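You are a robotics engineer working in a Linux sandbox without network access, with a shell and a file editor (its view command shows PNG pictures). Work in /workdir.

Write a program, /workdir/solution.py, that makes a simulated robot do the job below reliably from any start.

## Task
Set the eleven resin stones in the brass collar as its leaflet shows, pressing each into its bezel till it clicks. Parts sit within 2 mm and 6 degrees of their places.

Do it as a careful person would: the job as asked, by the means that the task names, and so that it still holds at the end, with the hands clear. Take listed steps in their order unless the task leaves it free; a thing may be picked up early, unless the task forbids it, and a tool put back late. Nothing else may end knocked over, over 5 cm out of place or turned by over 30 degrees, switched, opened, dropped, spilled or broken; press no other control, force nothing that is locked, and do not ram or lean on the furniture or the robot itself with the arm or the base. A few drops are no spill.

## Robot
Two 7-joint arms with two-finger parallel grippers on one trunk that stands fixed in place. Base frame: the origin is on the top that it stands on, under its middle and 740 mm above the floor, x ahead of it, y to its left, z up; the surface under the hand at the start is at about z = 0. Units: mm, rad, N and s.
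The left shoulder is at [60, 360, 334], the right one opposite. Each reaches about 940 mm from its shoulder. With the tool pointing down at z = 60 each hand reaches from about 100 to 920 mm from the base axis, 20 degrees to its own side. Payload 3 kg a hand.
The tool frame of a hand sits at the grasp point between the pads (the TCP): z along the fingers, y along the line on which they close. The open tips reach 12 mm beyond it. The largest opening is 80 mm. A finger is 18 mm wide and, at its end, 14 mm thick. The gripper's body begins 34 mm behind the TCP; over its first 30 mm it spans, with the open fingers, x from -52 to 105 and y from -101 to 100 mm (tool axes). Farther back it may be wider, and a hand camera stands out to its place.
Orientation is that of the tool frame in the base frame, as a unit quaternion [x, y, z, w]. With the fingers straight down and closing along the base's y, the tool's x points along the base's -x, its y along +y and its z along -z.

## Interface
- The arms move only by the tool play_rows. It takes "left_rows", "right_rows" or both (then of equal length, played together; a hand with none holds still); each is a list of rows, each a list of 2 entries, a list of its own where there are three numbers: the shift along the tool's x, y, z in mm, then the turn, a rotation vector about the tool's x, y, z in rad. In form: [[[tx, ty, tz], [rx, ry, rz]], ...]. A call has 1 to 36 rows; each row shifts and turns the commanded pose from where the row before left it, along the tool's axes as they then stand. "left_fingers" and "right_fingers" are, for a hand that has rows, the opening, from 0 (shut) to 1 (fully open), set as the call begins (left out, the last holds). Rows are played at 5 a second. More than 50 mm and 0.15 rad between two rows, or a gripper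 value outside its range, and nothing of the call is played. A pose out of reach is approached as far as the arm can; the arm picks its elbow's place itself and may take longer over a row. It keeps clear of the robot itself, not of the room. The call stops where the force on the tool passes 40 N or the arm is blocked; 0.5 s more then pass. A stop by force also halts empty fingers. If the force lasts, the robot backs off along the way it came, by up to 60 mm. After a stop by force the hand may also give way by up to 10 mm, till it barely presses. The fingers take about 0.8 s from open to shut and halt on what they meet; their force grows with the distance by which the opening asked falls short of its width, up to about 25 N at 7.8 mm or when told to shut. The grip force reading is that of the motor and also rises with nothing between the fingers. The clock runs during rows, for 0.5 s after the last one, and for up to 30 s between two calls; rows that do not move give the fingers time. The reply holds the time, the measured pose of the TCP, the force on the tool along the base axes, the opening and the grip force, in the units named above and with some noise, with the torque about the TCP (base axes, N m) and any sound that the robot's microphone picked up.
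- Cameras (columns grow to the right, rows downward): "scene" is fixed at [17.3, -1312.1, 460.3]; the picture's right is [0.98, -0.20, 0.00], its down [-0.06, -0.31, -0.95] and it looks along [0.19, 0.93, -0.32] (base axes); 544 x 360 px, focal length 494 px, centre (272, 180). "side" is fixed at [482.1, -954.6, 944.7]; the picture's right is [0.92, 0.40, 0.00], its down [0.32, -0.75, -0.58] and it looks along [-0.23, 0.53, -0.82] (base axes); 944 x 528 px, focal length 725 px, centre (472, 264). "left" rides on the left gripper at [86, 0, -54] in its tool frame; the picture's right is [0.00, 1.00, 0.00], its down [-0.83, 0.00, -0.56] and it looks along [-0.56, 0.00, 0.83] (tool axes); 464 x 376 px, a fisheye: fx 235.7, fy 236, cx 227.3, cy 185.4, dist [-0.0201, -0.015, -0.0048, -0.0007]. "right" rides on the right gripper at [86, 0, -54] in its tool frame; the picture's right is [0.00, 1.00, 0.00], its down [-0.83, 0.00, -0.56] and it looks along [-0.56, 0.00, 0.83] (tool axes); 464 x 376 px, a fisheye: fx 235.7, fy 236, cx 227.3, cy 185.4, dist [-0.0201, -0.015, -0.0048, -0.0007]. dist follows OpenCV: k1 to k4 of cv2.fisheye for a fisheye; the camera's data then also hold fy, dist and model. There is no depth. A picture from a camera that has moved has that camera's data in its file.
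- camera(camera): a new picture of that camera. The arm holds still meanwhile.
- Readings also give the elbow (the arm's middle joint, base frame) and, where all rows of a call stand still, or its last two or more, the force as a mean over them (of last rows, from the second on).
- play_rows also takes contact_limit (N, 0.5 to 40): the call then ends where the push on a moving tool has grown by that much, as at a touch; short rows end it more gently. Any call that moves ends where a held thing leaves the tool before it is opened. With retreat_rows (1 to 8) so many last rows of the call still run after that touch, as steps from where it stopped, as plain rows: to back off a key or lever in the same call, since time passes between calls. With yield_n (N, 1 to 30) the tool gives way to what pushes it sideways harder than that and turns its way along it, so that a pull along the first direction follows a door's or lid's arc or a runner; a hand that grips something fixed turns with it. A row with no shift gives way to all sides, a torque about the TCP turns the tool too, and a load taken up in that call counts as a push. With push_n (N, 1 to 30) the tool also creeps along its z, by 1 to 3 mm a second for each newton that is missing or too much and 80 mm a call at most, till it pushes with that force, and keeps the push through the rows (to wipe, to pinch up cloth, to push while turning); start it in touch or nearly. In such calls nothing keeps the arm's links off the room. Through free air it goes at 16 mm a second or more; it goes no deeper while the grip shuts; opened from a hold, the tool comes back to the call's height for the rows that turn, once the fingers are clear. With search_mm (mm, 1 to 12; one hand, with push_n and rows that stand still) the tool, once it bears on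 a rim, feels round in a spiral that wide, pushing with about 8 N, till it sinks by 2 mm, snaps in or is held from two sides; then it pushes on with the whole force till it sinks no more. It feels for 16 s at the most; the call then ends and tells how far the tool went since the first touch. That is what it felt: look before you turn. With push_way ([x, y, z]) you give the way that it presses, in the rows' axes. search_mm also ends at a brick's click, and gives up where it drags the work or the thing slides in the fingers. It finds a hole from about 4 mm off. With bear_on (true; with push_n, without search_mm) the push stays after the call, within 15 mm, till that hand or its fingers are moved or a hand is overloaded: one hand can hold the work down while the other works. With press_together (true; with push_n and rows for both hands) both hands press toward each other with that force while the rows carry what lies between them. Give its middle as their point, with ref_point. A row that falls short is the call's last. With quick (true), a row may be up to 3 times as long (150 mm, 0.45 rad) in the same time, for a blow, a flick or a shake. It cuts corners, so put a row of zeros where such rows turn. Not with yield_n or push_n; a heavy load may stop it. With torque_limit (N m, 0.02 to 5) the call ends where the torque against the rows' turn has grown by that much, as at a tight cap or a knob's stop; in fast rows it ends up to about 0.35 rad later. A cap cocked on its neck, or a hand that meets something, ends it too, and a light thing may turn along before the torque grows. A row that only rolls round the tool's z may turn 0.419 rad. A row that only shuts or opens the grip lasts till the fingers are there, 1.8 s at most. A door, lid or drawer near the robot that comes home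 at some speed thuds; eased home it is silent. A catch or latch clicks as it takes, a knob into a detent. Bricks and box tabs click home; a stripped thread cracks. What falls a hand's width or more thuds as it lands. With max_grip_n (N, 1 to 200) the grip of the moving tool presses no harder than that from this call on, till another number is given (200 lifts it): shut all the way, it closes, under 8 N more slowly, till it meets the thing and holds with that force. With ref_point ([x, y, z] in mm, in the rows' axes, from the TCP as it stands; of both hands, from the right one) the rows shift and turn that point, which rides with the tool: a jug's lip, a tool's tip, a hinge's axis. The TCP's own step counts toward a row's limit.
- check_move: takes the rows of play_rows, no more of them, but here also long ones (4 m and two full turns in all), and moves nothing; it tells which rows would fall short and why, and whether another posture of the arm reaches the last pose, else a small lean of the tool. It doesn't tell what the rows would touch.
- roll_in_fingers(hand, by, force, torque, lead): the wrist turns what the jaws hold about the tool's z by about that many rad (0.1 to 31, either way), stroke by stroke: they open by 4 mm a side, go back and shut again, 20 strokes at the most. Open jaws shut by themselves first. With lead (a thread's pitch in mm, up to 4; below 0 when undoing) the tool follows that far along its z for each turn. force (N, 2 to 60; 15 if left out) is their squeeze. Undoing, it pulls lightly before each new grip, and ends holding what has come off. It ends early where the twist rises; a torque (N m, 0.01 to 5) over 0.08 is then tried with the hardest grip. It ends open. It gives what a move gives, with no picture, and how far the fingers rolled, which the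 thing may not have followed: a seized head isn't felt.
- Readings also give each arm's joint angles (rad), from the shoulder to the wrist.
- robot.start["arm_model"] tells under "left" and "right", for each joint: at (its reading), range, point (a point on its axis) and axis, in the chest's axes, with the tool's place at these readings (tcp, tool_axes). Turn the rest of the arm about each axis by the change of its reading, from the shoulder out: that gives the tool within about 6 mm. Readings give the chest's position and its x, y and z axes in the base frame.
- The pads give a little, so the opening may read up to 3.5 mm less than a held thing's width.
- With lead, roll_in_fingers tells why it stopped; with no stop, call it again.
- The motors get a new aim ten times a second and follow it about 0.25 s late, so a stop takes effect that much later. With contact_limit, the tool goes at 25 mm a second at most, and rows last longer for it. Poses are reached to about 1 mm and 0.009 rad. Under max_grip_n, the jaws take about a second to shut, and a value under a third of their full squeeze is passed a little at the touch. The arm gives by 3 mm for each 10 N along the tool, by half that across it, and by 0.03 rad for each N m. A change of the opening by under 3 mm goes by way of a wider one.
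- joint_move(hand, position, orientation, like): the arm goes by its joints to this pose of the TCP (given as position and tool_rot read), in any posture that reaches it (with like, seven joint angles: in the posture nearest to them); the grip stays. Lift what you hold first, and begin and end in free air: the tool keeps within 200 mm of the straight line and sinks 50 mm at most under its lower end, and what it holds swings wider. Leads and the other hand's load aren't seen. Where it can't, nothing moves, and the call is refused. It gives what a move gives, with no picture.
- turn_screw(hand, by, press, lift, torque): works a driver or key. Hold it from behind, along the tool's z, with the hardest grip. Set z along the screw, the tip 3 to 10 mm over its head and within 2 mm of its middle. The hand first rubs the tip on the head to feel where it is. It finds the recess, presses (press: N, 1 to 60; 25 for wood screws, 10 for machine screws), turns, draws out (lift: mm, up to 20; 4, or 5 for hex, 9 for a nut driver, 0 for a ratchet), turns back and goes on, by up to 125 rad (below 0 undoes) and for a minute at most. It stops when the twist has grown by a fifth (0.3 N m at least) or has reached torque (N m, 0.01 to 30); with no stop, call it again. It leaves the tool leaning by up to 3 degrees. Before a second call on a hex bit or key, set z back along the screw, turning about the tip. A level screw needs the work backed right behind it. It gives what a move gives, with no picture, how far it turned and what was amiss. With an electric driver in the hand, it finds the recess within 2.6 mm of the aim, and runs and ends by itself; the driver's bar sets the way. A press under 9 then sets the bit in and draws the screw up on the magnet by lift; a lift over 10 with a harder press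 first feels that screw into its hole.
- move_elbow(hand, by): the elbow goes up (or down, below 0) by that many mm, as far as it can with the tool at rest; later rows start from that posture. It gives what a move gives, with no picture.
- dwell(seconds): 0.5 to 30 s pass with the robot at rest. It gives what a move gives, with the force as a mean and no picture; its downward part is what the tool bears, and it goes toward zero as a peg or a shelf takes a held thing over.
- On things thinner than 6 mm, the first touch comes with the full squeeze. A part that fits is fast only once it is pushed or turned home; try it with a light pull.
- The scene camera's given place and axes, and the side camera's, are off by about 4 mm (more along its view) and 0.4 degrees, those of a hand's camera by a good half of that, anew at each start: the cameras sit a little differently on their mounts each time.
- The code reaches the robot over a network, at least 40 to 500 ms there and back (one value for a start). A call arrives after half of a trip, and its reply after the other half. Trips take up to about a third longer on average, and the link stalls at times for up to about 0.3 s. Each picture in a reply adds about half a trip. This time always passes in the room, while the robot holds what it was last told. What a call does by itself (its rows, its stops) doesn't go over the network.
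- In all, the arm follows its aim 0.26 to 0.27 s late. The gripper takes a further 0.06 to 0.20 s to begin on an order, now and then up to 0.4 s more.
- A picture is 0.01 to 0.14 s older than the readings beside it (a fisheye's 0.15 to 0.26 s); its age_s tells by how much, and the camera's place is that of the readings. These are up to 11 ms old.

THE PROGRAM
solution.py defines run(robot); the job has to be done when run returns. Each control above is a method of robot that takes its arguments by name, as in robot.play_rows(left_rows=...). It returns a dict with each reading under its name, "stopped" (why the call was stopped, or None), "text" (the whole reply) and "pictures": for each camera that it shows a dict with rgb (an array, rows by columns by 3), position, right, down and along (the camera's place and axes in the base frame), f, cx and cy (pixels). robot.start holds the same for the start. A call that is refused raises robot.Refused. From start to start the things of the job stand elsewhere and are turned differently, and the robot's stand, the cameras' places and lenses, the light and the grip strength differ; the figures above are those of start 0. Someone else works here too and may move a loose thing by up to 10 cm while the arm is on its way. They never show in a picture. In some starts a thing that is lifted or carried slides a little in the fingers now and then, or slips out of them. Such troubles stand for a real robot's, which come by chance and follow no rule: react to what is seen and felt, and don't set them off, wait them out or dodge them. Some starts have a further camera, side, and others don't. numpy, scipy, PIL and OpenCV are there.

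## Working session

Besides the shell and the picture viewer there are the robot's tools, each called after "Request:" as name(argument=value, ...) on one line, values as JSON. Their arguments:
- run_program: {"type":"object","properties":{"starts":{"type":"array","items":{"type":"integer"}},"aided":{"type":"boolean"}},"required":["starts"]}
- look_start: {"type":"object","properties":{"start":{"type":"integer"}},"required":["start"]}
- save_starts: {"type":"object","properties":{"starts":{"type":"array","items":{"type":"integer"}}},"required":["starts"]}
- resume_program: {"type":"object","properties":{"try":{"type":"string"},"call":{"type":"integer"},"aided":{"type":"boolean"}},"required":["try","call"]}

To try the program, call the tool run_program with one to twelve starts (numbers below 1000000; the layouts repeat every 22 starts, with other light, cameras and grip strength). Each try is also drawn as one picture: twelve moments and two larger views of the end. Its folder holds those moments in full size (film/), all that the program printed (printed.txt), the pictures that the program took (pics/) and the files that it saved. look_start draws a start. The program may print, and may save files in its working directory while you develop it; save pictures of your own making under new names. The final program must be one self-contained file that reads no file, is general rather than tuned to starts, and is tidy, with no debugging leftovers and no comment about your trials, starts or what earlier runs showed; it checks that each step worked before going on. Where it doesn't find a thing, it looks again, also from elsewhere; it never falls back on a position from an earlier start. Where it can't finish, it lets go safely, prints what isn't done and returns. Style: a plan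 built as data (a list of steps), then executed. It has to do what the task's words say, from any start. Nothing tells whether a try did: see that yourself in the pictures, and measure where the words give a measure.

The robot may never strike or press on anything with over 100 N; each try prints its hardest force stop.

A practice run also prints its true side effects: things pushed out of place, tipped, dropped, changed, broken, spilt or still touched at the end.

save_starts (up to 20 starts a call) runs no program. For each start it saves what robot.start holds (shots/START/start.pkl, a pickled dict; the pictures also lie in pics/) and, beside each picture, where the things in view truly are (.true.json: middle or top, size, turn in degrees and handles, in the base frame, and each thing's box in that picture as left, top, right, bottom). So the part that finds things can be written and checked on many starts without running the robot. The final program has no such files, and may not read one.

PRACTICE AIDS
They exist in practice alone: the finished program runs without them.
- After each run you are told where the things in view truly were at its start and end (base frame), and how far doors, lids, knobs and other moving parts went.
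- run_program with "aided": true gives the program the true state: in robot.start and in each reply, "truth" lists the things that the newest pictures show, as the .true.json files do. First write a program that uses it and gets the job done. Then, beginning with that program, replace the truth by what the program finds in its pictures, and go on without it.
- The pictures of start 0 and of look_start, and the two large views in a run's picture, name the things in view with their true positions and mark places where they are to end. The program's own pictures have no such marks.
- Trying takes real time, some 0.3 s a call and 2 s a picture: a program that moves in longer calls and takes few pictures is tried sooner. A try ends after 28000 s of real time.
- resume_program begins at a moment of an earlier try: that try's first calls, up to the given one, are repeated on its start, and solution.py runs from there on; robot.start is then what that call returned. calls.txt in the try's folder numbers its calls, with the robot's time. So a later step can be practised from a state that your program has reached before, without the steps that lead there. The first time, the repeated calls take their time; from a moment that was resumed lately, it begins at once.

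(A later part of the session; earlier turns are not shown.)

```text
c t 25.5 p [332.1, -390.3, 91.4] err [-0.5 -0.3  0.4] [0.  0.  0.1] F [0.0, -1.1, 0.0] gap 80.1 0.0 
[0.164, 0.199, -0.23, 2.58, -0.016, 1.152, -0.072]
c t 28.2 p [355.5, -390.5, 89.4] err [-0.5 -0.5  0.7] [0.3 0.  0.1] F [0.3, -0.4, 0.1] gap 80.1 0.0 
[0.133, -0.091, -0.26, 2.985, -0.091, 0.335, -0.04]
hover t 31.4 p [265.0, -653.6, 62.1] err [-0.9  1.  -0.4] [ 0.2 -0.3  0. ] F [0.3, 0.0, 0.1] gap 36.0 0.0 
hover t 33.3 p [329.7, -649.8, 61.7] err [-1.8  0.5 -0.8] [-0.  -0.1  0. ] F [-0.3, -0.1, -0.2] gap 36.0 0.1 
hover t 35.2 p [300.2, -581.0, 62.7] err [-1.6  1.6  0.2] [-0.1 -0.  -0.2] F [0.1, -0.5, -0.2] gap 36.0 0.0 
hover t 37.2 p [371.3, -561.7, 63.4] err [-0.1  0.2  0.9] [-0.  -0.1 -0. ] F [-0.7, -0.8, 0.6] gap 36.0 0.0 
hover t 40.8 p [294.5, -194.3, 64.5] err [0.2 0.3 2. ] [-0.1  0.  -0.1] F [-0.5, 1.1, 0.2] gap 36.0 0.0 
hover t 42.7 p [235.1, -168.5, 62.9] err [ 1.7 -0.   0.4] [ 0.  -0.3  0.1] F [-0.4, -0.7, 0.3] gap 36.0 0.0

start 103: the program ran to its end; ended at 47 s after 34 calls; force stops 0; side effects: none; picture: runs/011_start103/film.png
truly, at the start (base frame, mm): oval teal stone middle [162.0, -603.0, 6.0], turned -42.0 degrees; square orange stone middle [141.0, -225.0, 6.0], turned -45.0 degrees; square orange stone middle [301.0, -570.0, 6.0], turned -142.0 degrees; oval purple stone middle [363.0, -560.0, 6.0], turned -35.0 degrees; oval purple stone middle [197.0, -177.0, 6.0], turned -129.0 degrees; round red stone middle [221.0, -521.0, 6.0], turned -127.0 degrees; round red stone middle [257.0, -187.0, 6.0], turned -71.0 degrees; round blue stone middle [167.0, -337.0, 6.0], turned -88.0 degrees; round blue stone middle [270.0, -624.0, 6.0], turned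 -117.0 degrees; six-sided green stone middle [395.0, -252.0, 6.0], turned -90.0 degrees; six-sided green stone middle [352.0, -206.0, 6.0], turned -19.0 degrees; blue thread spool middle [475.0, 90.0, 18.0], turned -90.0 degrees; warp roller middle [373.0, 10.0, 12.0], turned -90.0 degrees; vial stopper middle [95.0, -814.0, 9.0], turned 90.0 degrees; orange bead vial middle [170.0, -785.0, 23.0], turned -90.0 degrees; comb bar middle [365.0, -50.0, 10.0], turned -90.0 degrees
truly, at the end (base frame, mm): oval teal stone middle [162.0, -603.0, 6.0], turned -42.0 degrees; square orange stone middle [141.0, -225.0, 6.0], turned -45.0 degrees; square orange stone middle [301.0, -570.0, 6.0], turned -142.0 degrees; oval purple stone middle [363.0, -560.0, 6.0], turned -35.0 degrees; oval purple stone middle [197.0, -177.0, 6.0], turned -129.0 degrees; round red stone middle [221.0, -521.0, 6.0], turned -127.0 degrees; round red stone middle [257.0, -187.0, 6.0], turned -71.0 degrees; round blue stone middle [167.0, -337.0, 6.0], turned -88.0 degrees; round blue stone middle [270.0, -624.0, 6.0], turned -117.0 degrees; six-sided green stone middle [395.0, -252.0, 6.0], turned -90.0 degrees; six-sided green stone middle [352.0, -206.0, 6.0], turned -19.0 degrees; comb bar middle [365.0, -50.0, 10.0], turned -90.0 degrees; brass collar middle [358.0, -390.0, 23.0], turned -90.0 degrees; warp roller middle [373.0, 10.0, 12.0], turned -90.0 degrees; loom cheek middle [264.0, -14.0, 26.0], turned -86.0 degrees; loom cheek middle [206.0, -14.0, 26.0], turned -94.0 degrees
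go t 9.2 p [384.1, -296.7, 300.3] err [-0.9  3.3  0.3] [-0.  -0.  -0.2] F [1.5, -0.2, -0.1] gap 79.9 0.1 
side t 11.4 p [374.2, -220.8, 205.9] err [-0.9 -0.8  1.2] [-0.   0.1 -0.2] F [-0.4, -0.3, 0.7] gap 79.9 0.1 
[-0.885, -0.485, 1.223, 2.55, 0.557, 1.304, -0.098]
side t 14.6 p [374.2, -560.0, 202.9] err [-0.9  0.  -1.8] [-0.   0.1 -0.2] F [-0.8, 0.6, -0.2] gap 79.9 0.1 
[-1.456, -0.178, 0.977, 2.515, -0.07, 1.114, -0.468]
c t 17.7 p [336.0, -388.4, 91.5] err [-1.6 -1.1  1.8] [ 0. -0. -0.] F [-0.4, 0.4, -0.1] gap 79.9 0.1 
[-1.143, -0.248, 1.288, 2.95, -0.215, 0.536, -0.744]
c t 20.9 p [344.3, -391.0, 89.3] err [-0.8 -1.  -0.4] [ 0.2 -0.  -0.3] F [-1.2, -0.5, -0.1] gap 79.9 0.1 
[-1.496, 0.096, 1.363, 2.782, -0.192, 0.787, 0.059]
c t 24.1 p [337.4, -392.5, 89.9] err [-0.2  0.2  0.2] [ 0.  -0.1 -0.2] F [0.4, -0.2, 0.0] gap 79.9 0.0 
[-1.436, -0.115, 1.251, 2.862, 0.668, 0.74, 0.251]
c t 27.3 p [332.6, -390.7, 90.7] err [-0.  -0.7 -0.3] [-0.1 -0.1  0. ] F [0.8, -0.3, 0.1] gap 79.9 0.0 
[-1.189, 0.414, 1.042, 2.56, -0.403, 1.232, 0.274]
c t 29.9 p [356.2, -390.3, 89.2] err [ 0.2 -0.3  0.5] [ 0.1  0.  -0.1] F [0.4, 0.2, -1.4] gap 79.9 0.1 
[-1.124, -0.171, 1.169, 2.965, 0.466, 0.368, -0.41]
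hover t 32.7 p [287.1, -632.8, 61.2] err [-1.2  0.  -1.3] [0.1 0.1 0.1] F [0.0, 0.2, 0.0] gap 35.3 0.0 
hover t 34.7 p [179.4, -615.7, 62.0] err [ 0.5 -1.5 -0.5] [ 0. -0.  0.] F [0.4, 0.8, -0.2] gap 35.3 0.1 
hover t 36.9 p [318.7, -577.1, 63.7] err [-1.3  0.   1.2] [ 0. -0. -0.] F [-0.8, 0.7, -0.5] gap 35.3 0.0 
hover t 38.7 p [381.3, -566.9, 62.4] err [-1.1 -1.1 -0.1] [-0.1 -0.1 -0.1] F [-0.3, 0.5, 0.0] gap 35.3 0.1 
hover t 40.9 p [239.8, -530.6, 61.6] err [ 0.1 -1.8 -0.9] [-0.2 -0.2  0.2] F [-0.1, -0.6, -0.7] gap 35.3 0.1 
hover t 44.1 p [414.5, -249.3, 64.5] err [-0.5 -0.5  2. ] [-0.2 -0.  -0.2] F [0.7, 0.2, 0.0] gap 35.3 0.1 
hover t 45.8 p [367.8, -202.1, 64.7] err [-3.9 -1.   2.2] [0.1 0.1 0.1] F [0.2, 0.3, 1.0] gap 35.3 0.0

start 104: the program ran to its end; ended at 49 s after 34 calls; force stops 0; side effects: none; picture: runs/011_start104/film.png
truly, at the start (base frame, mm): oval teal stone middle [322.0, -615.0, 6.0], turned -24.0 degrees; square orange stone middle [282.0, -253.0, 6.0], turned -75.0 degrees; square orange stone middle [274.0, -541.0, 6.0], turned -122.0 degrees; oval purple stone middle [395.0, -571.0, 6.0], turned -53.0 degrees; oval purple stone middle [256.0, -100.0, 6.0], turned -151.0 degrees; round red stone middle [164.0, -562.0, 6.0], turned -66.0 degrees; round red stone middle [373.0, -134.0, 6.0], turned -54.0 degrees; round blue stone middle [312.0, -171.0, 6.0], turned -72.0 degrees; round blue stone middle [114.0, -582.0, 6.0], turned -82.0 degrees; six-sided green stone middle [396.0, -197.0, 6.0], turned -66.0 degrees; six-sided green stone middle [162.0, -185.0, 6.0], turned -37.0 degrees; blue thread spool middle [475.0, 90.0, 18.0], turned -90.0 degrees; warp roller middle [373.0, 10.0, 12.0], turned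 -90.0 degrees; loom leaflet middle [614.0, 205.0, 133.0], turned -90.0 degrees; comb bar middle [365.0, -50.0, 10.0], turned -90.0 degrees; red bead pot middle [475.0, 147.0, 16.0], turned -90.0 degrees
truly, at the end (base frame, mm): oval teal stone middle [322.0, -615.0, 6.0], turned -24.0 degrees; square orange stone middle [282.0, -253.0, 6.0], turned -75.0 degrees; square orange stone middle [274.0, -541.0, 6.0], turned -122.0 degrees; oval purple stone middle [395.0, -571.0, 6.0], turned -53.0 degrees; oval purple stone middle [256.0, -100.0, 6.0], turned -151.0 degrees; round red stone middle [164.0, -562.0, 6.0], turned -66.0 degrees; round red stone middle [373.0, -134.0, 6.0], turned -54.0 degrees; round blue stone middle [312.0, -171.0, 6.0], turned -72.0 degrees; round blue stone middle [114.0, -582.0, 6.0], turned -82.0 degrees; six-sided green stone middle [396.0, -197.0, 6.0], turned -66.0 degrees; six-sided green stone middle [162.0, -185.0, 6.0], turned -37.0 degrees; comb bar middle [365.0, -50.0, 10.0], turned -90.0 degrees; warp roller middle [373.0, 10.0, 12.0], turned -90.0 degrees; brass collar middle [358.0, -390.0, 23.0], turned -90.0 degrees; loom cheek middle [264.0, -14.0, 26.0], turned -86.0 degrees; collar leaflet middle [604.0, -387.0, 133.0], turned -91.0 degrees
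go t 9.7 p [385.7, -297.8, 299.7] err [ 0.7  2.2 -0.3] [0.  0.1 0. ] F [-0.3, -0.2, -0.5] gap 80.0 0.1 
side t 11.9 p [374.0, -216.1, 206.7] err [-1.1  3.9  2. ] [0.  0.1 0. ] F [0.8, 0.4, -0.5] gap 80.0 0.1 
[-0.885, -0.49, 1.232, 2.543, 0.565, 1.311, -0.096]
side t 15.0 p [376.0, -559.7, 202.7] err [ 0.9  0.3 -2. ] [0.  0.1 0. ] F [-0.3, 0.6, 0.2] gap 80.0 0.0 
[-1.494, -0.182, 1.016, 2.51, -0.063, 1.114, -0.475]
c t 18.1 p [336.4, -387.4, 92.0] err [-1.2 -0.1  2.3] [-0.   0.  -0.2] F [-0.9, 0.1, -0.7] gap 80.0 0.0 
[-1.155, -0.26, 1.312, 2.946, -0.183, 0.539, -0.761]
c t 21.2 p [344.3, -390.8, 89.2] err [-0.8 -0.8 -0.5] [-0.1 -0.2  0.1] F [0.2, -0.1, 0.0] gap 80.0 0.1 
[-1.772, -0.115, 1.726, 2.787, 0.117, 0.775, -0.173]
c t 24.3 p [338.1, -393.5, 90.2] err [ 0.5 -0.8  0.5] [-0.2 -0.1  0.1] F [-0.3, 0.1, 0.2] gap 80.0 0.1 
[-1.55, -0.168, 1.379, 2.854, 0.728, 0.775, 0.204]
c t 27.4 p [332.2, -391.7, 91.5] err [-0.4 -1.7  0.5] [ 0.1  0.  -0. ] F [0.4, 0.0, -0.1] gap 80.0 0.0 
[-2.129, -0.396, 2.119, 2.569, 0.274, 1.192, -0.328]
c t 29.9 p [356.1, -391.5, 89.6] err [ 0.1 -1.5  0.9] [ 0.3 -0.1 -0.1] F [0.0, -0.7, 0.0] gap 80.0 0.1 
[-2.162, 0.199, 1.888, 2.957, -0.569, 0.393, 0.284]
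hover t 32.6 p [340.7, -621.9, 59.2] err [-0.1  0.7 -3.3] [ 0.  -0.  -0.1] F [-0.4, 0.8, 0.7] gap 36.0 0.1 
hover t 35.2 p [130.2, -595.4, 60.8] err [ 0.3 -0.9 -1.7] [-0.2 -0.   0.1] F [-0.3, 0.4, -0.6] gap 36.0 0.0 
hover t 38.1 p [415.2, -578.2, 62.3] err [ 0.7 -1.6 -0.2] [ 0.1  0.2 -0.1] F [0.1, -0.2, 1.0] gap 36.0 0.1 
hover t 40.6 p [178.3, -571.6, 65.5] err [-3.  1.  3.] [ 0.2  0.3 -0. ] F [0.0, 0.4, -0.2] gap 36.0 0.1 
hover t 42.5 p [291.8, -546.8, 64.3] err [-1.2  1.2  1.8] [-0.1 -0.1 -0.2] F [-0.2, 0.1, -0.4] gap 36.0 0.1 
hover t 45.4 p [301.7, -249.0, 65.2] err [-0.1 -0.5  2.7] [ 0.  -0.   0.1] F [-0.2, -0.1, -0.9] gap 36.0 0.0 
hover t 47.6 p [418.1, -194.2, 60.1] err [ 2.3 -1.7 -2.4] [ 0. -0. -0.] F [-0.2, 0.5, 0.0] gap 36.0 0.1

start 105: the program ran to its end; ended at 45 s after 34 calls; force stops 0; side effects: none; picture: runs/011_start105/film.png
truly, at the start (base frame, mm): oval teal stone middle [353.0, -647.0, 6.0], turned 5.0 degrees; square orange stone middle [261.0, -245.0, 6.0], turned -66.0 degrees; square orange stone middle [281.0, -605.0, 6.0], turned -99.0 degrees; oval purple stone middle [264.0, -527.0, 6.0], turned -22.0 degrees; oval purple stone middle [205.0, -134.0, 6.0], turned -113.0 degrees; round red stone middle [196.0, -599.0, 6.0], turned -93.0 degrees; round red stone middle [265.0, -165.0, 6.0], turned -57.0 degrees; round blue stone middle [218.0, -279.0, 6.0], turned -116.0 degrees; round blue stone middle [146.0, -552.0, 6.0], turned -82.0 degrees; six-sided green stone middle [413.0, -186.0, 6.0], turned -96.0 degrees; six-sided green stone middle [309.0, -165.0, 6.0], turned -84.0 degrees; vial stopper middle [95.0, -814.0, 9.0], turned 90.0 degrees; orange bead vial middle [170.0, -785.0, 23.0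], turned -90.0 degrees; green bead vial middle [170.0, -845.0, 23.0], turned -90.0 degrees; vial stopper middle [95.0, -870.0, 9.0], turned 90.0 degrees; blue thread spool middle [475.0, 90.0, 18.0], turned -90.0 degrees
truly, at the end (base frame, mm): oval teal stone middle [353.0, -647.0, 6.0], turned 5.0 degrees; square orange stone middle [261.0, -245.0, 6.0], turned -66.0 degrees; square orange stone middle [281.0, -605.0, 6.0], turned -99.0 degrees; oval purple stone middle [264.0, -527.0, 6.0], turned -22.0 degrees; oval purple stone middle [205.0, -134.0, 6.0], turned -113.0 degrees; round red stone middle [196.0, -599.0, 6.0], turned -93.0 degrees; round red stone middle [265.0, -165.0, 6.0], turned -57.0 degrees; round blue stone middle [218.0, -279.0, 6.0], turned -116.0 degrees; round blue stone middle [146.0, -552.0, 6.0], turned -82.0 degrees; six-sided green stone middle [413.0, -186.0, 6.0], turned -96.0 degrees; six-sided green stone middle [309.0, -165.0, 6.0], turned -84.0 degrees; comb bar middle [365.0, -50.0, 10.0], turned -90.0 degrees; loom cheek middle [264.0, -14.0, 26.0], turned -86.0 degrees; warp roller middle [373.0, 10.0, 12.0], turned -90.0 degrees; loom cheek middle [206.0, -14.0, 26.0], turned -94.0 degrees; brass collar middle [358.0, -390.0, 23.0], turned -90.0 degrees
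go t 9.4 p [382.6, -301.3, 297.9] err [-2.4 -1.3 -2.1] [ 0.2  0.2 -0. ] F [-0.3, 0.4, -0.6] gap 80.0 0.1 
side t 11.4 p [374.2, -220.5, 204.8] err [-0.9 -0.5  0.1] [ 0.2  0.2 -0. ] F [0.7, -0.5, 0.0] gap 80.0 0.0 
[-0.888, -0.478, 1.227, 2.55, 0.555, 1.3, -0.098]
side t 14.5 p [373.4, -561.4, 203.9] err [-1.7 -1.4 -0.8] [ 0.2  0.2 -0. ] F [-0.8, 0.2, -0.1] gap 80.0 0.0 
[-1.466, -0.18, 0.983, 2.512, -0.068, 1.119, -0.478]
c t 17.6 p [337.0, -388.1, 89.6] err [-0.6 -0.8 -0.1] [ 0.1  0.1 -0.1] F [0.0, -0.8, 1.1] gap 80.0 0.0 
[-1.182, -0.237, 1.321, 2.941, -0.23, 0.539, -0.731]
c t 20.6 p [344.4, -391.3, 89.6] err [-0.7 -1.3 -0.1] [ 0.  -0.  -0.4] F [0.2, -0.5, -0.7] gap 80.0 0.1 
[-1.51, 0.091, 1.381, 2.784, -0.19, 0.785, 0.059]
c t 23.7 p [337.7, -393.7, 90.0] err [ 0.1 -1.   0.3] [-0.1  0.   0.2] F [0.0, 0.5, -0.3] gap 80.0 0.1 
[-1.461, -0.119, 1.274, 2.859, 0.663, 0.744, 0.25]
c t 26.8 p [331.5, -391.2, 90.9] err [-1.1 -1.2 -0.1] [ 0.1  0.  -0. ] F [0.0, 0.4, -0.1] gap 80.0 0.1 
[-1.201, 0.421, 1.049, 2.56, -0.408, 1.236, 0.274]
c t 29.3 p [356.4, -390.6, 88.4] err [ 0.4 -0.6 -0.3] [ 0.2 -0.1 -0.1] F [0.4, 0.5, 0.2] gap 80.0 0.0 
[-2.131, 0.197, 1.859, 2.955, -0.578, 0.386, 0.293]
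hover t 32.0 p [368.9, -655.0, 62.0] err [-2.9 -0.3 -0.5] [-0.  -0.2 -0.1] F [1.1, 0.4, 0.2] gap 36.1 0.0 
hover t 33.9 p [299.1, -614.7, 62.7] err [-0.4 -1.5  0.2] [ 0.2 -0.  -0.2] F [0.8, -0.9, 0.3] gap 36.1 0.2 
hover t 35.7 p [213.3, -609.3, 62.2] err [-0.2 -0.1 -0.3] [ 0.3 -0.1 -0.2] F [0.3, 0.3, 0.0] gap 36.1 0.1 
hover t 37.6 p [284.3, -532.9, 63.7] err [1.2 0.9 1.2] [-0.  -0.3  0.2] F [-0.3, 1.1, 0.6] gap 36.1 0.1 
hover t 40.4 p [280.9, -238.2, 64.4] err [0.3 1.6 1.9] [-0.   0.  -0.2] F [-0.7, 0.2, 0.4] gap 36.1 0.1 
hover t 42.3 p [284.3, -156.6, 64.5] err [0.5 0.9 2. ] [ 0.3  0.2 -0.2] F [-0.6, 0.2, 0.6] gap 36.1 0.0 
hover t 44.0 p [329.1, -157.7, 63.9] err [0.9 0.7 1.4] [0.2 0.1 0. ] F [0.0, 0.6, 0.2] gap 36.1 0.1

start 106: the program ran to its end; ended at 40 s after 33 calls; force stops 0; side effects: none; picture: runs/011_start106/film.png
truly, at the start (base frame, mm): oval teal stone middle [388.0, -443.0, 6.0], turned 4.0 degrees; square orange stone middle [190.0, -80.0, 6.0], turned -82.0 degrees; square orange stone middle [195.0, -320.0, 6.0], turned -152.0 degrees; oval purple stone middle [292.0, -386.0, 6.0], turned -44.0 degrees; oval purple stone middle [140.0, -24.0, 6.0], turned -171.0 degrees; round red stone middle [180.0, -277.0, 6.0], turned -52.0 degrees; round red stone middle [246.0, 26.0, 6.0], turned -102.0 degrees; round blue stone middle [406.0, 10.0, 6.0], turned -94.0 degrees; round blue stone middle [344.0, -425.0, 6.0], turned -61.0 degrees; six-sided green stone middle [368.0, -43.0, 6.0], turned -111.0 degrees; six-sided green stone middle [284.0, 84.0, 6.0], turned -30.0 degrees; clasp tin middle [290.0, -585.0, 9.0], turned -90.0 degrees; teal bead vial middle [230.0, -585.0, 23.0], turned -90.0 degrees; purple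 bead vial middle [290.0, -645.0, 23.0], turned -90.0 degrees; orange bead vial middle [170.0, -585.0, 23.0], turned -90.0 degrees; white elastic reel middle [230.0, -645.0, 15.0], turned -90.0 degrees
truly, at the end (base frame, mm): oval teal stone middle [388.0, -443.0, 6.0], turned 4.0 degrees; square orange stone middle [190.0, -80.0, 6.0], turned -82.0 degrees; square orange stone middle [195.0, -320.0, 6.0], turned -152.0 degrees; oval purple stone middle [292.0, -386.0, 6.0], turned -44.0 degrees; oval purple stone middle [140.0, -24.0, 6.0], turned -171.0 degrees; round red stone middle [180.0, -277.0, 6.0], turned -52.0 degrees; round red stone middle [246.0, 26.0, 6.0], turned -102.0 degrees; round blue stone middle [406.0, 10.0, 6.0], turned -94.0 degrees; round blue stone middle [344.0, -425.0, 6.0], turned -61.0 degrees; six-sided green stone middle [368.0, -43.0, 6.0], turned -111.0 degrees; six-sided green stone middle [284.0, 84.0, 6.0], turned -30.0 degrees; loom cheek middle [264.0, 186.0, 26.0], turned -86.0 degrees; comb bar middle [365.0, 150.0, 10.0], turned -90.0 degrees; loom cheek middle [206.0, 186.0, 26.0], turned -94.0 degrees; warp roller middle [373.0, 210.0, 12.0], turned -90.0 degrees; brass collar middle [358.0, -190.0, 23.0], turned -90.0 degrees
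go t 5.4 p [385.1, -298.7, 301.5] err [0.1 1.3 1.5] [ 0.  -0.   0.2] F [-0.7, -0.3, -0.1] gap 80.1 0.0 
side t 8.0 p [374.4, -20.1, 204.3] err [-0.7 -0.1 -0.4] [ 0.  -0.   0.2] F [-0.6, 0.1, 0.4] gap 80.1 0.1 
[0.609, 0.108, 0.117, 2.255, 0.302, 1.129, 0.546]
side t 10.8 p [374.2, -360.4, 205.0] err [-0.9 -0.4  0.3] [ 0.1 -0.   0.1] F [0.3, 0.1, 0.1] gap 80.1 0.2 
[0.279, -0.253, -0.284, 2.653, -0.066, 1.168, 0.056]
c t 13.7 p [336.7, -186.9, 90.2] err [-0.9  0.4  0.5] [-0.1 -0.2  0.3] F [0.5, -0.1, -0.3] gap 80.1 0.0 
[0.597, 0.086, 0.026, 2.683, -0.255, 0.789, -0.209]
c t 16.6 p [344.6, -190.2, 89.8] err [-0.5 -0.2  0.1] [-0.  -0.  -0.1] F [0.1, 0.7, -0.7] gap 80.1 0.0 
[0.496, 0.096, -0.026, 2.669, 0.278, 0.789, 0.234]
c t 19.4 p [337.4, -192.9, 90.1] err [-0.2 -0.2  0.4] [ 0.   0.1 -0. ] F [-0.7, -0.4, 0.1] gap 80.1 0.2 
[0.473, -0.005, -0.009, 2.847, 0.963, 0.538, 0.614]
c t 22.3 p [332.2, -190.6, 91.1] err [-0.4 -0.6  0.1] [-0.1 -0.2 -0.1] F [-1.0, 0.1, 0.0] gap 80.1 0.0 
[0.485, 0.258, -0.073, 2.473, 0.326, 1.173, 0.161]
c t 24.5 p [355.7, -190.2, 89.1] err [-0.3 -0.2  0.4] [ 0.  -0.2  0.2] F [0.9, -0.1, 0.3] gap 80.1 0.0 
[0.565, 0.009, -0.04, 2.859, 0.122, 0.349, 0.405]
hover t 26.9 p [406.8, -445.8, 62.2] err [-1.3 -0.3 -0.3] [-0.1 -0.2  0.2] F [-0.5, -0.3, 0.6] gap 36.4 0.1 
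hover t 28.4 p [363.5, -427.0, 62.2] err [-0.7  0.3 -0.3] [-0.2 -0.1 -0.1] F [0.2, -0.1, -0.1] gap 36.4 0.0 
hover t 29.8 p [311.2, -387.2, 62.7] err [-1.1 -0.1  0.2] [-0.2  0.1 -0.2] F [-0.2, 0.2, -0.1] gap 36.4 0.0 
hover t 32.9 p [206.5, -69.2, 62.1] err [-0.6 -0.1 -0.4] [ 0.2 -0.   0.1] F [0.0, 1.2, -1.0] gap 36.4 0.3 
hover t 35.1 p [385.5, -35.7, 62.7] err [-1.2 -0.6  0.2] [-0.  -0.3  0.2] F [0.4, 0.4, 1.3] gap 36.4 0.0 
hover t 37.4 p [153.7, -12.7, 61.4] err [-2.2 -1.3 -1.1] [ 0.1 -0.3  0.1] F [0.4, 0.1, -0.3] gap 36.4 0.1 
hover t 39.0 p [263.2, 36.4, 61.7] err [ 0.  -0.4 -0.8] [-0.  0. -0.] F [-1.1, 0.1, 0.2] gap 36.4 0.0

start 107: the program ran to its end; ended at 57 s after 33 calls; force stops 0; side effects: none; picture: runs/011_start107/film.png
truly, at the start (base frame, mm): oval teal stone middle [382.0, -444.0, 6.0], turned -58.0 degrees; square orange stone middle [354.0, -13.0, 6.0], turned -52.0 degrees; square orange stone middle [317.0, -407.0, 6.0], turned -113.0 degrees; oval purple stone middle [296.0, -348.0, 6.0], turned -80.0 degrees; oval purple stone middle [161.0, 44.0, 6.0], turned -162.0 degrees; round red stone middle [107.0, -257.0, 6.0], turned -68.0 degrees; round red stone middle [239.0, -28.0, 6.0], turned -78.0 degrees; round blue stone middle [201.0, -140.0, 6.0], turned -62.0 degrees; round blue stone middle [182.0, -284.0, 6.0], turned -105.0 degrees; six-sided green stone middle [436.0, 0.0, 6.0], turned -81.0 degrees; six-sided green stone middle [167.0, -57.0, 6.0], turned -45.0 degrees; collar leaflet middle [602.0, -175.0, 133.0], turned -87.0 degrees; clasp tin middle [290.0, -585.0, 9.0], turned -90.0 degrees; teal bead vial middle [230.0, -585.0, 23.0], turned -90.0 degrees; purple bead vial middle [290.0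, -645.0, 23.0], turned -90.0 degrees; brass collar middle [358.0, -190.0, 23.0], turned -90.0 degrees
truly, at the end (base frame, mm): oval teal stone middle [438.0, -450.0, 6.0], turned -56.0 degrees; square orange stone middle [354.0, -13.0, 6.0], turned -52.0 degrees; square orange stone middle [317.0, -407.0, 6.0], turned -113.0 degrees; oval purple stone middle [296.0, -348.0, 6.0], turned -80.0 degrees; oval purple stone middle [161.0, 44.0, 6.0], turned -162.0 degrees; round red stone middle [107.0, -257.0, 6.0], turned -68.0 degrees; round red stone middle [239.0, -28.0, 6.0], turned -78.0 degrees; round blue stone middle [201.0, -140.0, 6.0], turned -62.0 degrees; round blue stone middle [182.0, -284.0, 6.0], turned -105.0 degrees; six-sided green stone middle [436.0, 0.0, 6.0], turned -81.0 degrees; six-sided green stone middle [167.0, -57.0, 6.0], turned -45.0 degrees; comb bar middle [365.0, 150.0, 10.0], turned -90.0 degrees; brass collar middle [358.0, -190.0, 23.0], turned -90.0 degrees; warp roller middle [373.0, 210.0, 12.0], turned -90.0 degrees; loom cheek middle [264.0, 186.0, 26.0], turned -86.0 degrees; loom cheek middle [206.0, 186.0, 26.0], turned -94.0 degrees
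go t 6.9 p [385.0, -298.4, 298.7] err [ 0.   1.6 -1.3] [-0.   0.1 -0.1] F [0.3, 0.7, -0.1] gap 80.0 0.1 
side t 10.8 p [375.2, -20.3, 205.2] err [ 0.1 -0.3  0.5] [-0.   0.1 -0.1] F [0.4, 0.0, 0.3] gap 80.0 0.0 
[0.141, 0.129, 0.588, 2.255, 0.243, 1.121, 0.595]
side t 14.7 p [376.6, -361.7, 205.3] err [ 1.5 -1.7  0.6] [ 0.1  0.1 -0.1] F [-0.5, 0.9, -0.4] gap 80.0 0.0 
[-0.241, -0.241, 0.239, 2.644, 0.054, 1.171, -0.051]
c t 18.6 p [337.0, -189.3, 89.8] err [-0.6 -2.   0.1] [0.1 0.1 0.1] F [-0.2, 0.5, 0.3] gap 80.0 0.0 
[0.072, 0.101, 0.531, 2.681, -0.321, 0.803, -0.166]
c t 22.6 p [344.9, -190.1, 89.6] err [-0.2 -0.1 -0.1] [ 0.2  0.1 -0.2] F [-0.1, 0.1, 0.1] gap 80.0 0.0 
[-0.009, 0.108, 0.461, 2.672, 0.209, 0.777, 0.281]
c t 26.7 p [337.5, -192.6, 89.8] err [-0.1  0.1  0.1] [0.2 0.2 0.3] F [-0.3, -0.6, 0.3] gap 80.0 0.0 
[-0.01, -0.002, 0.473, 2.841, 0.965, 0.546, 0.609]
c t 30.7 p [332.2, -190.9, 91.3] err [-0.4 -0.9  0.3] [0.3 0.  0.1] F [-0.2, 0.3, 0.9] gap 80.0 0.2 
[-0.065, 0.286, 0.452, 2.482, 0.188, 1.141, 0.271]
c t 34.0 p [355.7, -189.6, 88.9] err [-0.3  0.4  0.2] [ 0.1 -0.1  0.2] F [-0.6, -1.0, 0.8] gap 80.0 0.0 
[0.016, 0.01, 0.506, 2.857, 0.112, 0.351, 0.414]
hover t 37.7 p [400.2, -443.7, 61.6] err [-1.9  2.9 -0.9] [ 0.  -0.2  0. ] F [-0.7, 0.3, -0.4] gap 36.5 0.0 
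hover t 40.2 p [334.4, -407.2, 62.4] err [-2.8  1.6 -0.1] [ 0.  -0.3  0. ] F [0.7, -1.0, 0.2] gap 36.5 0.1 
hover t 43.0 p [315.0, -345.8, 63.5] err [-1.3  1.7  1. ] [-0.   0.1  0.1] F [-0.5, 0.0, -1.0] gap 36.5 0.1 
hover t 46.4 p [217.8, -130.6, 63.3] err [-1.  -0.3  0.8] [ 0.1 -0.3  0. ] F [0.1, -0.1, 0.3] gap 36.5 0.1 
hover t 49.1 p [184.9, -46.1, 63.5] err [ 1.3 -0.8  1. ] [ 0.   0.1 -0.1] F [-0.1, 0.5, -0.7] gap 36.5 0.0 
hover t 51.6 p [256.6, -17.4, 61.4] err [ 0.2  0.2 -1.1] [0.1 0.1 0.1] F [0.5, -0.7, -0.1] gap 36.5 0.1 
hover t 54.5 p [373.2, -4.6, 62.5] err [ 0.8 -0.1 -0. ] [0.1 0.1 0.2] F [0.5, -1.1, -0.2] gap 36.5 0.1

start 113: the program ran to its end; ended at 41 s after 31 calls; force stops 0; side effects: none; picture: runs/011_start113/film.png
truly, at the start (base frame, mm): oval teal stone middle [411.0, -441.0, 6.0], turned -40.0 degrees; square orange stone middle [117.0, -78.0, 6.0], turned -72.0 degrees; square orange stone middle [170.0, -250.0, 6.0], turned -120.0 degrees; oval purple stone middle [352.0, -356.0, 6.0], turned -46.0 degrees; oval purple stone middle [202.0, -80.0, 6.0], turned -154.0 degrees; round red stone middle [167.0, -351.0, 6.0], turned -81.0 degrees; round red stone middle [365.0, -41.0, 6.0], turned -117.0 degrees; round blue stone middle [265.0, -45.0, 6.0], turned -80.0 degrees; round blue stone middle [195.0, -294.0, 6.0], turned -81.0 degrees; six-sided green stone middle [419.0, -5.0, 6.0], turned -98.0 degrees; six-sided green stone middle [284.0, 49.0, 6.0], turned -20.0 degrees; collar leaflet middle [586.0, -169.0, 133.0], turned -91.0 degrees; clasp tin middle [290.0, -585.0, 9.0], turned -90.0 degrees; teal bead vial middle [230.0, -585.0, 23.0], turned -90.0 degrees; purple bead vial middle [290.0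, -645.0, 23.0], turned -90.0 degrees; orange bead vial middle [170.0, -585.0, 23.0], turned -90.0 degrees
truly, at the end (base frame, mm): oval teal stone middle [411.0, -441.0, 6.0], turned -40.0 degrees; square orange stone middle [117.0, -78.0, 6.0], turned -72.0 degrees; square orange stone middle [170.0, -250.0, 6.0], turned -120.0 degrees; oval purple stone middle [352.0, -356.0, 6.0], turned -46.0 degrees; oval purple stone middle [202.0, -80.0, 6.0], turned -154.0 degrees; round red stone middle [167.0, -351.0, 6.0], turned -81.0 degrees; round red stone middle [365.0, -41.0, 6.0], turned -117.0 degrees; round blue stone middle [265.0, -45.0, 6.0], turned -80.0 degrees; round blue stone middle [195.0, -294.0, 6.0], turned -81.0 degrees; six-sided green stone middle [419.0, -5.0, 6.0], turned -98.0 degrees; six-sided green stone middle [284.0, 49.0, 6.0], turned -20.0 degrees; comb bar middle [365.0, 150.0, 10.0], turned -90.0 degrees; loom cheek middle [264.0, 186.0, 26.0], turned -86.0 degrees; loom cheek middle [206.0, 186.0, 26.0], turned -94.0 degrees; warp roller middle [373.0, 210.0, 12.0], turned -90.0 degrees; spool pin middle [217.0, 283.0, 34.0], turned -90.0 degrees
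go t 6.3 p [385.1, -299.6, 300.0] err [0.1 0.4 0. ] [-0.3  0.1  0.2] F [0.1, -0.9, 0.0] gap 80.0 0.1 
side t 9.1 p [373.8, -21.6, 207.0] err [-1.3 -1.6  2.3] [0.  0.1 0.1] F [-0.5, -0.5, 0.1] gap 80.0 0.1 
[0.565, 0.103, 0.159, 2.257, 0.297, 1.136, 0.55]
side t 12.1 p [373.4, -362.1, 203.5] err [-1.7 -2.1 -1.2] [0.  0.1 0.1] F [0.5, 0.8, 0.2] gap 80.0 0.1 
[0.229, -0.248, -0.237, 2.656, -0.058, 1.166, 0.044]
c t 15.1 p [338.6, -187.9, 89.4] err [ 1.  -0.6 -0.3] [ 0.1 -0.1 -0. ] F [-0.1, 0.1, 0.9] gap 80.0 0.0 
[0.545, 0.091, 0.07, 2.679, -0.262, 0.787, -0.208]
c t 18.1 p [345.8, -190.6, 89.4] err [ 0.7 -0.6 -0.3] [ 0.2 -0.   0.1] F [1.3, -0.7, 0.2] gap 80.0 0.0 
[0.447, 0.098, 0.019, 2.669, 0.271, 0.785, 0.232]
c t 21.1 p [337.5, -193.9, 89.6] err [-0.1 -1.2 -0.1] [-0.1  0.   0.2] F [-0.7, 0.4, 0.2] gap 80.0 0.0 
[0.426, -0.003, 0.035, 2.845, 0.96, 0.539, 0.614]
c t 24.0 p [332.2, -191.3, 90.8] err [-0.4 -1.3 -0.2] [0.2 0.1 0.2] F [0.1, 0.0, 1.1] gap 80.0 0.0 
[0.382, 0.26, 0.023, 2.473, 0.304, 1.168, 0.171]
c t 26.4 p [356.4, -190.4, 89.8] err [ 0.4 -0.4  1.1] [ 0.1  0.  -0. ] F [-0.1, 0.3, 0.6] gap 80.0 0.1 
[0.466, 0.007, 0.058, 2.855, 0.129, 0.358, 0.4]
hover t 28.6 p [372.4, -357.4, 62.8] err [ 0.1 -1.5  0.3] [-0.  -0.   0.1] F [-0.2, -0.8, 0.0] gap 36.3 0.1 
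hover t 31.6 p [218.9, -71.0, 64.6] err [-0.4 -1.6  2.1] [ 0.3 -0.1  0. ] F [0.2, 0.1, 0.3] gap 36.3 0.0 
hover t 33.4 p [133.3, -65.6, 64.0] err [ 0.6 -0.4  1.5] [ 0.  -0.2 -0. ] F [0.3, 0.9, 0.3] gap 36.3 0.1 
hover t 35.4 p [281.3, -36.2, 61.8] err [-1.5 -0.9 -0.7] [0.  0.2 0.2] F [0.5, 0.4, -0.9] gap 36.3 0.0 
hover t 37.1 p [382.2, -34.3, 62.0] err [-1.5 -1.3 -0.5] [-0.   0.1  0.4] F [0.0, 0.2, 0.2] gap 36.3 0.2 
hover t 39.1 p [301.6, 57.3, 62.5] err [ 0.1 -2.  -0. ] [ 0.1 -0.1  0.1] F [0.7, 0.6, 0.2] gap 36.3 0.1

start 114: the program ran to its end; ended at 50 s after 33 calls; force stops 0; side effects: none; picture: runs/011_start114/film.png
truly, at the start (base frame, mm): oval teal stone middle [414.0, -412.0, 6.0], turned -43.0 degrees; square orange stone middle [194.0, -132.0, 6.0], turned -57.0 degrees; square orange stone middle [309.0, -355.0, 6.0], turned -142.0 degrees; oval purple stone middle [400.0, -340.0, 6.0], turned -28.0 degrees; oval purple stone middle [110.0, -81.0, 6.0], turned -165.0 degrees; round red stone middle [162.0, -257.0, 6.0], turned -108.0 degrees; round red stone middle [252.0, -50.0, 6.0], turned -58.0 degrees; round blue stone middle [314.0, 0.0, 6.0], turned -88.0 degrees; round blue stone middle [285.0, -403.0, 6.0], turned -95.0 degrees; six-sided green stone middle [357.0, -5.0, 6.0], turned -99.0 degrees; six-sided green stone middle [394.0, 75.0, 6.0], turned -23.0 degrees; clasp tin middle [290.0, -585.0, 9.0], turned -90.0 degrees; purple bead vial middle [290.0, -645.0, 23.0], turned -90.0 degrees; teal bead vial middle [230.0, -585.0, 23.0], turned -90.0 degrees; white elastic reel middle [230.0, -645.0, 15.0], turned -90.0 degrees; orange bead vial middle [170.0, -585.0, 23.0], turned -90.0 degrees
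truly, at the end (base frame, mm): oval teal stone middle [414.0, -412.0, 6.0], turned -43.0 degrees; square orange stone middle [194.0, -132.0, 6.0], turned -57.0 degrees; square orange stone middle [309.0, -355.0, 6.0], turned -142.0 degrees; oval purple stone middle [400.0, -340.0, 6.0], turned -28.0 degrees; oval purple stone middle [110.0, -81.0, 6.0], turned -165.0 degrees; round red stone middle [162.0, -257.0, 6.0], turned -108.0 degrees; round red stone middle [252.0, -50.0, 6.0], turned -58.0 degrees; round blue stone middle [314.0, 0.0, 6.0], turned -88.0 degrees; round blue stone middle [285.0, -403.0, 6.0], turned -95.0 degrees; six-sided green stone middle [357.0, -5.0, 6.0], turned -99.0 degrees; six-sided green stone middle [394.0, 75.0, 6.0], turned -23.0 degrees; comb bar middle [365.0, 150.0, 10.0], turned -90.0 degrees; brass collar middle [358.0, -190.0, 23.0], turned -90.0 degrees; warp roller middle [373.0, 210.0, 12.0], turned -90.0 degrees; loom cheek middle [264.0, 186.0, 26.0], turned -86.0 degrees; loom cheek middle [206.0, 186.0, 26.0], turned -94.0 degrees
go t 6.7 p [382.8, -299.2, 299.5] err [-2.2  0.8 -0.5] [0.  0.1 0.1] F [0.4, -0.3, -0.8] gap 80.1 0.0 
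side t 10.1 p [372.7, -19.9, 202.8] err [-2.4  0.1 -1.9] [0.1 0.1 0.1] F [-0.1, 1.0, 0.3] gap 80.1 0.1 
[-0.058, 0.152, 0.794, 2.265, 0.208, 1.103, 0.621]
side t 13.5 p [376.3, -360.4, 205.2] err [ 1.2 -0.4  0.5] [0.1 0.1 0.1] F [-0.1, -0.1, 0.1] gap 80.1 0.0 
[-0.431, -0.262, 0.436, 2.646, 0.106, 1.175, -0.098]
c t 16.9 p [336.3, -188.6, 89.0] err [-1.3 -1.3 -0.7] [-0.1  0.   0. ] F [0.1, -0.1, 0.5] gap 80.1 0.1 
[-0.122, 0.122, 0.719, 2.677, -0.367, 0.81, -0.127]
c t 20.3 p [345.4, -190.6, 90.0] err [ 0.3 -0.6  0.3] [-0.1 -0.2  0.1] F [-0.1, -0.6, -0.4] gap 80.1 0.0 
[-0.258, 0.126, 0.702, 2.674, 0.148, 0.771, 0.326]
c t 23.7 p [337.3, -193.2, 90.1] err [-0.3 -0.5  0.4] [-0.   0.2  0.2] F [-0.7, 0.1, -0.1] gap 80.1 0.0 
[-0.257, -0.005, 0.721, 2.845, 0.96, 0.545, 0.616]
c t 27.1 p [331.8, -190.6, 90.8] err [-0.8 -0.6 -0.2] [-0.2  0.   0.2] F [0.6, -0.4, 0.2] gap 80.1 0.0 
[-0.279, 0.328, 0.658, 2.484, 0.108, 1.129, 0.344]
c t 30.0 p [354.6, -190.5, 89.7] err [-1.4 -0.5  1. ] [-0.1 -0.1 -0.2] F [0.4, 0.1, -0.2] gap 80.1 0.1 
[-0.216, 0.005, 0.74, 2.861, 0.11, 0.354, 0.422]
hover t 32.8 p [305.3, -403.5, 62.3] err [ 0.1  1.4 -0.2] [-0.  -0.3  0. ] F [0.4, 0.4, 0.2] gap 35.7 0.0 
hover t 35.0 p [329.2, -354.5, 62.0] err [-0.1  0.3 -0.5] [-0.   0.2 -0.1] F [-0.1, 0.9, -0.2] gap 35.7 0.1 
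hover t 37.4 p [420.8, -339.4, 61.7] err [ 0.5  0.  -0.8] [-0.   0.1 -0.3] F [0.1, 0.0, 0.4] gap 35.7 0.0 
hover t 40.6 p [212.9, -120.7, 62.2] err [ 1.3  1.2 -0.3] [ 0.  -0.3 -0.1] F [0.3, 0.4, -0.2] gap 35.7 0.0 
hover t 42.9 p [127.1, -69.8, 62.4] err [ 1.5 -1.8 -0.1] [-0.1 -0.3 -0.1] F [-0.7, 0.0, 0.2] gap 35.7 0.0 
hover t 45.3 p [270.2, -40.9, 62.2] err [ 0.5 -0.8 -0.3] [-0.3 -0.1 -0.1] F [0.2, -0.4, 0.4] gap 35.7 0.1 
hover t 47.6 p [377.2, 3.4, 64.1] err [ 1.8 -0.2  1.6] [ 0.1 -0.3  0. ] F [-0.5, 0.3, 0.3] gap 35.7 0.1

start 116: the program ran to its end; ended at 45 s after 34 calls; force stops 0; side effects: none; picture: runs/011_start116/film.png
truly, at the start (base frame, mm): oval teal stone middle [362.0, -638.0, 6.0], turned -40.0 degrees; square orange stone middle [147.0, -230.0, 6.0], turned -84.0 degrees; square orange stone middle [309.0, -591.0, 6.0], turned -143.0 degrees; oval purple stone middle [334.0, -541.0, 6.0], turned -53.0 degrees; oval purple stone middle [248.0, -216.0, 6.0], turned -170.0 degrees; round red stone middle [205.0, -519.0, 6.0], turned -114.0 degrees; round red stone middle [402.0, -192.0, 6.0], turned -74.0 degrees; round blue stone middle [180.0, -349.0, 6.0], turned -100.0 degrees; round blue stone middle [179.0, -578.0, 6.0], turned -110.0 degrees; six-sided green stone middle [354.0, -236.0, 6.0], turned -63.0 degrees; six-sided green stone middle [290.0, -163.0, 6.0], turned -51.0 degrees; vial stopper middle [95.0, -814.0, 9.0], turned 90.0 degrees; orange bead vial middle [170.0, -785.0, 23.0], turned -90.0 degrees; green bead vial middle [170.0, -845.0, 23.0], turned -90.0 degrees; vial stopper middle [95.0, -870.0, 9.0], turned 90.0 degrees; teal bead vial middle [230.0, -785.0, 23.0], turned -90.0 degrees
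truly, at the end (base frame, mm): oval teal stone middle [362.0, -638.0, 6.0], turned -40.0 degrees; square orange stone middle [147.0, -230.0, 6.0], turned -84.0 degrees; square orange stone middle [309.0, -591.0, 6.0], turned -143.0 degrees; oval purple stone middle [334.0, -541.0, 6.0], turned -53.0 degrees; oval purple stone middle [248.0, -216.0, 6.0], turned -170.0 degrees; round red stone middle [205.0, -519.0, 6.0], turned -114.0 degrees; round red stone middle [402.0, -192.0, 6.0], turned -74.0 degrees; round blue stone middle [180.0, -349.0, 6.0], turned -100.0 degrees; round blue stone middle [179.0, -578.0, 6.0], turned -110.0 degrees; six-sided green stone middle [354.0, -236.0, 6.0], turned -63.0 degrees; six-sided green stone middle [290.0, -163.0, 6.0], turned -51.0 degrees; brass collar middle [358.0, -390.0, 23.0], turned -90.0 degrees; comb bar middle [365.0, -50.0, 10.0], turned -90.0 degrees; loom cheek middle [264.0, -14.0, 26.0], turned -86.0 degrees; loom cheek middle [206.0, -14.0, 26.0], turned -94.0 degrees; warp roller middle [373.0, 10.0, 12.0], turned -90.0 degrees
go t 9.6 p [383.9, -300.0, 300.1] err [-1.1  0.   0.1] [ 0.2  0.1 -0. ] F [0.2, 0.0, -0.7] gap 79.9 0.2 
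side t 11.5 p [374.0, -220.7, 205.1] err [-1.1 -0.7  0.4] [ 0.2  0.1 -0. ] F [0.7, -0.7, -0.1] gap 79.9 0.1 
[-0.836, -0.429, 1.178, 2.555, 0.511, 1.276, -0.063]
side t 14.5 p [374.5, -561.3, 204.8] err [-0.6 -1.3  0.1] [ 0.2  0.1 -0. ] F [0.7, 0.2, -0.3] gap 79.9 0.0 
[-1.356, -0.154, 0.874, 2.508, -0.099, 1.122, -0.452]
c t 17.4 p [337.4, -387.3, 90.4] err [-0.2 -0.   0.7] [ 0.2 -0.1  0.1] F [-0.3, -0.1, -0.4] gap 79.9 0.0 
[-1.119, -0.202, 1.232, 2.939, -0.314, 0.546, -0.674]
c t 20.3 p [345.1, -390.8, 89.9] err [-0.  -0.8  0.2] [ 0.1 -0.2 -0. ] F [0.4, 0.2, -0.1] gap 79.9 0.0 
[-1.3, 0.038, 1.196, 2.784, -0.11, 0.778, -0.003]
c t 23.3 p [337.1, -393.2, 89.9] err [-0.5 -0.5  0.2] [-0.  -0.2  0. ] F [0.2, 0.1, 0.2] gap 79.9 0.2 
[-1.389, -0.106, 1.197, 2.864, 0.653, 0.735, 0.257]
c t 26.2 p [332.0, -390.6, 91.9] err [-0.6 -0.6  0.9] [-0.3 -0.1 -0. ] F [-0.9, 1.1, 0.4] gap 79.9 0.0 
[-1.157, 0.386, 1.016, 2.566, -0.377, 1.223, 0.251]
c t 28.6 p [355.7, -390.7, 89.1] err [-0.3 -0.7  0.4] [0.  0.2 0. ] F [0.1, -0.5, -0.4] gap 79.9 0.0 
[-1.143, -0.176, 1.192, 2.964, 0.478, 0.372, -0.421]
hover t 31.3 p [379.6, -647.2, 63.9] err [-1.3 -1.8  1.4] [ 0.  -0.1  0.2] F [0.1, 0.2, -0.6] gap 35.7 0.0 
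hover t 32.8 p [327.5, -598.9, 63.7] err [-0.4 -0.5  1.2] [ 0.1 -0.2 -0.2] F [1.1, -0.4, -0.7] gap 35.7 0.3 
hover t 34.8 p [194.9, -588.1, 63.2] err [-1.5  0.3  0.7] [-0.1 -0.1 -0.1] F [-0.8, 0.7, 0.6] gap 35.7 0.1 
hover t 36.9 p [352.6, -546.4, 62.8] err [-0.8  0.4  0.3] [ 0.1 -0.1 -0.3] F [0.2, 0.8, -0.9] gap 35.7 0.0 
hover t 38.8 p [222.5, -527.8, 63.5] err [-1.1 -0.6  1. ] [-0.1  0.   0.1] F [0.1, -1.1, -0.1] gap 35.7 0.0 
hover t 41.8 p [374.0, -233.1, 62.7] err [ 0.1 -1.1  0.2] [-0.2  0.2 -0.1] F [0.1, 0.7, 0.6] gap 35.7 0.1 
hover t 43.5 p [267.7, -210.8, 62.1] err [ 0.5 -1.3 -0.4] [0.  0.1 0. ] F [0.4, 0.2, -0.2] gap 35.7 0.0

start 118: the program ran to its end; ended at 54 s after 34 calls; force stops 0; side effects: none; picture: runs/011_start118/film.png
truly, at the start (base frame, mm): oval teal stone middle [277.0, -625.0, 6.0], turned -56.0 degrees; square orange stone middle [148.0, -276.0, 6.0], turned -76.0 degrees; square orange stone middle [310.0, -580.0, 6.0], turned -109.0 degrees; oval purple stone middle [278.0, -538.0, 6.0], turned -12.0 degrees; oval purple stone middle [364.0, -245.0, 6.0], turned -114.0 degrees; round red stone middle [214.0, -462.0, 6.0], turned -93.0 degrees; round red stone middle [321.0, -235.0, 6.0], turned -106.0 degrees; round blue stone middle [185.0, -333.0, 6.0], turned -86.0 degrees; round blue stone middle [186.0, -575.0, 6.0], turned -80.0 degrees; six-sided green stone middle [394.0, -180.0, 6.0], turned -42.0 degrees; six-sided green stone middle [180.0, -193.0, 6.0], turned -52.0 degrees; vial stopper middle [95.0, -814.0, 9.0], turned 90.0 degrees; orange bead vial middle [170.0, -785.0, 23.0], turned -90.0 degrees; green bead vial middle [170.0, -845.0, 23.0], turned -90.0 degrees; vial stopper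 middle [95.0, -870.0, 9.0], turned 90.0 degrees; teal bead vial middle [230.0, -785.0, 23.0], turned -90.0 degrees
truly, at the end (base frame, mm): oval teal stone middle [277.0, -625.0, 6.0], turned -56.0 degrees; square orange stone middle [148.0, -276.0, 6.0], turned -76.0 degrees; square orange stone middle [310.0, -580.0, 6.0], turned -109.0 degrees; oval purple stone middle [278.0, -538.0, 6.0], turned -12.0 degrees; oval purple stone middle [364.0, -245.0, 6.0], turned -114.0 degrees; round red stone middle [214.0, -462.0, 6.0], turned -93.0 degrees; round red stone middle [321.0, -235.0, 6.0], turned -106.0 degrees; round blue stone middle [185.0, -333.0, 6.0], turned -86.0 degrees; round blue stone middle [186.0, -575.0, 6.0], turned -80.0 degrees; six-sided green stone middle [394.0, -180.0, 6.0], turned -42.0 degrees; six-sided green stone middle [180.0, -193.0, 6.0], turned -52.0 degrees; comb bar middle [365.0, -50.0, 10.0], turned -90.0 degrees; warp roller middle [373.0, 10.0, 12.0], turned -90.0 degrees; loom cheek middle [264.0, -14.0, 26.0], turned -86.0 degrees; brass collar middle [358.0, -390.0, 23.0], turned -90.0 degrees; loom cheek middle [206.0, -14.0, 26.0], turned -94.0 degrees
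go t 10.2 p [382.5, -300.3, 301.0] err [-2.5 -0.3  1. ] [-0.1  0.1 -0.1] F [0.1, 0.4, -0.1] gap 80.1 0.1 
side t 12.7 p [373.7, -220.2, 204.7] err [-1.4 -0.2 -0. ] [-0.   0.1 -0.1] F [-0.2, -0.2, 0.1] gap 80.1 0.0 
[-0.873, -0.473, 1.215, 2.553, 0.548, 1.293, -0.089]
side t 16.2 p [373.8, -560.8, 203.3] err [-1.3 -0.8 -1.4] [-0.   0.1 -0.1] F [0.0, 0.2, 0.6] gap 80.1 0.0 
[-1.449, -0.178, 0.967, 2.515, -0.072, 1.114, -0.471]
c t 19.8 p [337.0, -386.4, 90.1] err [-0.6  0.9  0.4] [ 0.1 -0.1  0.1] F [-0.4, 0.5, 0.5] gap 80.1 0.1 
[-1.161, -0.234, 1.3, 2.943, -0.239, 0.534, -0.723]
c t 23.4 p [344.5, -390.6, 89.3] err [-0.6 -0.6 -0.4] [-0.   0.1 -0.2] F [0.1, -1.4, 0.1] gap 80.1 0.1 
[-1.477, 0.087, 1.353, 2.782, -0.185, 0.787, 0.056]
c t 27.0 p [337.6, -393.8, 89.7] err [ 0.  -1.1 -0. ] [-0.1  0.1  0.1] F [0.4, 0.2, 0.3] gap 80.1 0.1 
[-1.487, -0.122, 1.302, 2.857, 0.67, 0.747, 0.246]
c t 30.6 p [332.1, -390.5, 90.1] err [-0.5 -0.5 -0.9] [ 0.1  0.  -0. ] F [-0.1, 0.1, -0.7] gap 80.1 0.1 
[-1.194, 0.421, 1.042, 2.56, -0.407, 1.232, 0.274]
c t 33.6 p [355.9, -390.1, 89.1] err [-0.1 -0.1  0.4] [-0.1  0.2  0.1] F [-0.5, 0.3, 0.0] gap 80.1 0.1 
[-2.135, 0.204, 1.862, 2.953, -0.595, 0.401, 0.309]
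hover t 36.9 p [294.4, -635.1, 60.2] err [-0.9 -1.4 -2.3] [ 0.3 -0.1 -0.1] F [-0.3, 0.3, 0.2] gap 35.9 0.1 
hover t 39.1 p [329.0, -587.3, 60.8] err [ 0.  -0.1 -1.7] [ 0.2 -0.2  0.1] F [-1.1, -0.2, -0.4] gap 35.9 0.0 
hover t 41.8 p [202.5, -584.7, 61.5] err [-1.1  0.4 -1. ] [0.1 0.1 0.1] F [0.1, 0.0, -0.1] gap 35.9 0.0 
hover t 44.2 p [297.0, -545.2, 62.1] err [-0.1 -0.4 -0.4] [ 0.  -0.3 -0.2] F [0.0, 0.0, 0.9] gap 35.9 0.0 
hover t 47.6 p [383.8, -241.5, 62.9] err [-0.2 -0.1  0.4] [-0.   0.1  0.1] F [-0.7, 0.0, 0.3] gap 35.9 0.1 
hover t 49.8 p [341.5, -231.6, 62.6] err [ 0.7 -1.1  0.1] [-0.1 -0.  -0.1] F [-0.4, -1.2, 0.3] gap 35.9 0.1 
hover t 52.2 p [414.6, -176.2, 62.6] err [ 0.9 -1.2  0.1] [ 0.  -0.2  0.2] F [0.1, -0.1, 0.2] gap 35.9 0.1
```

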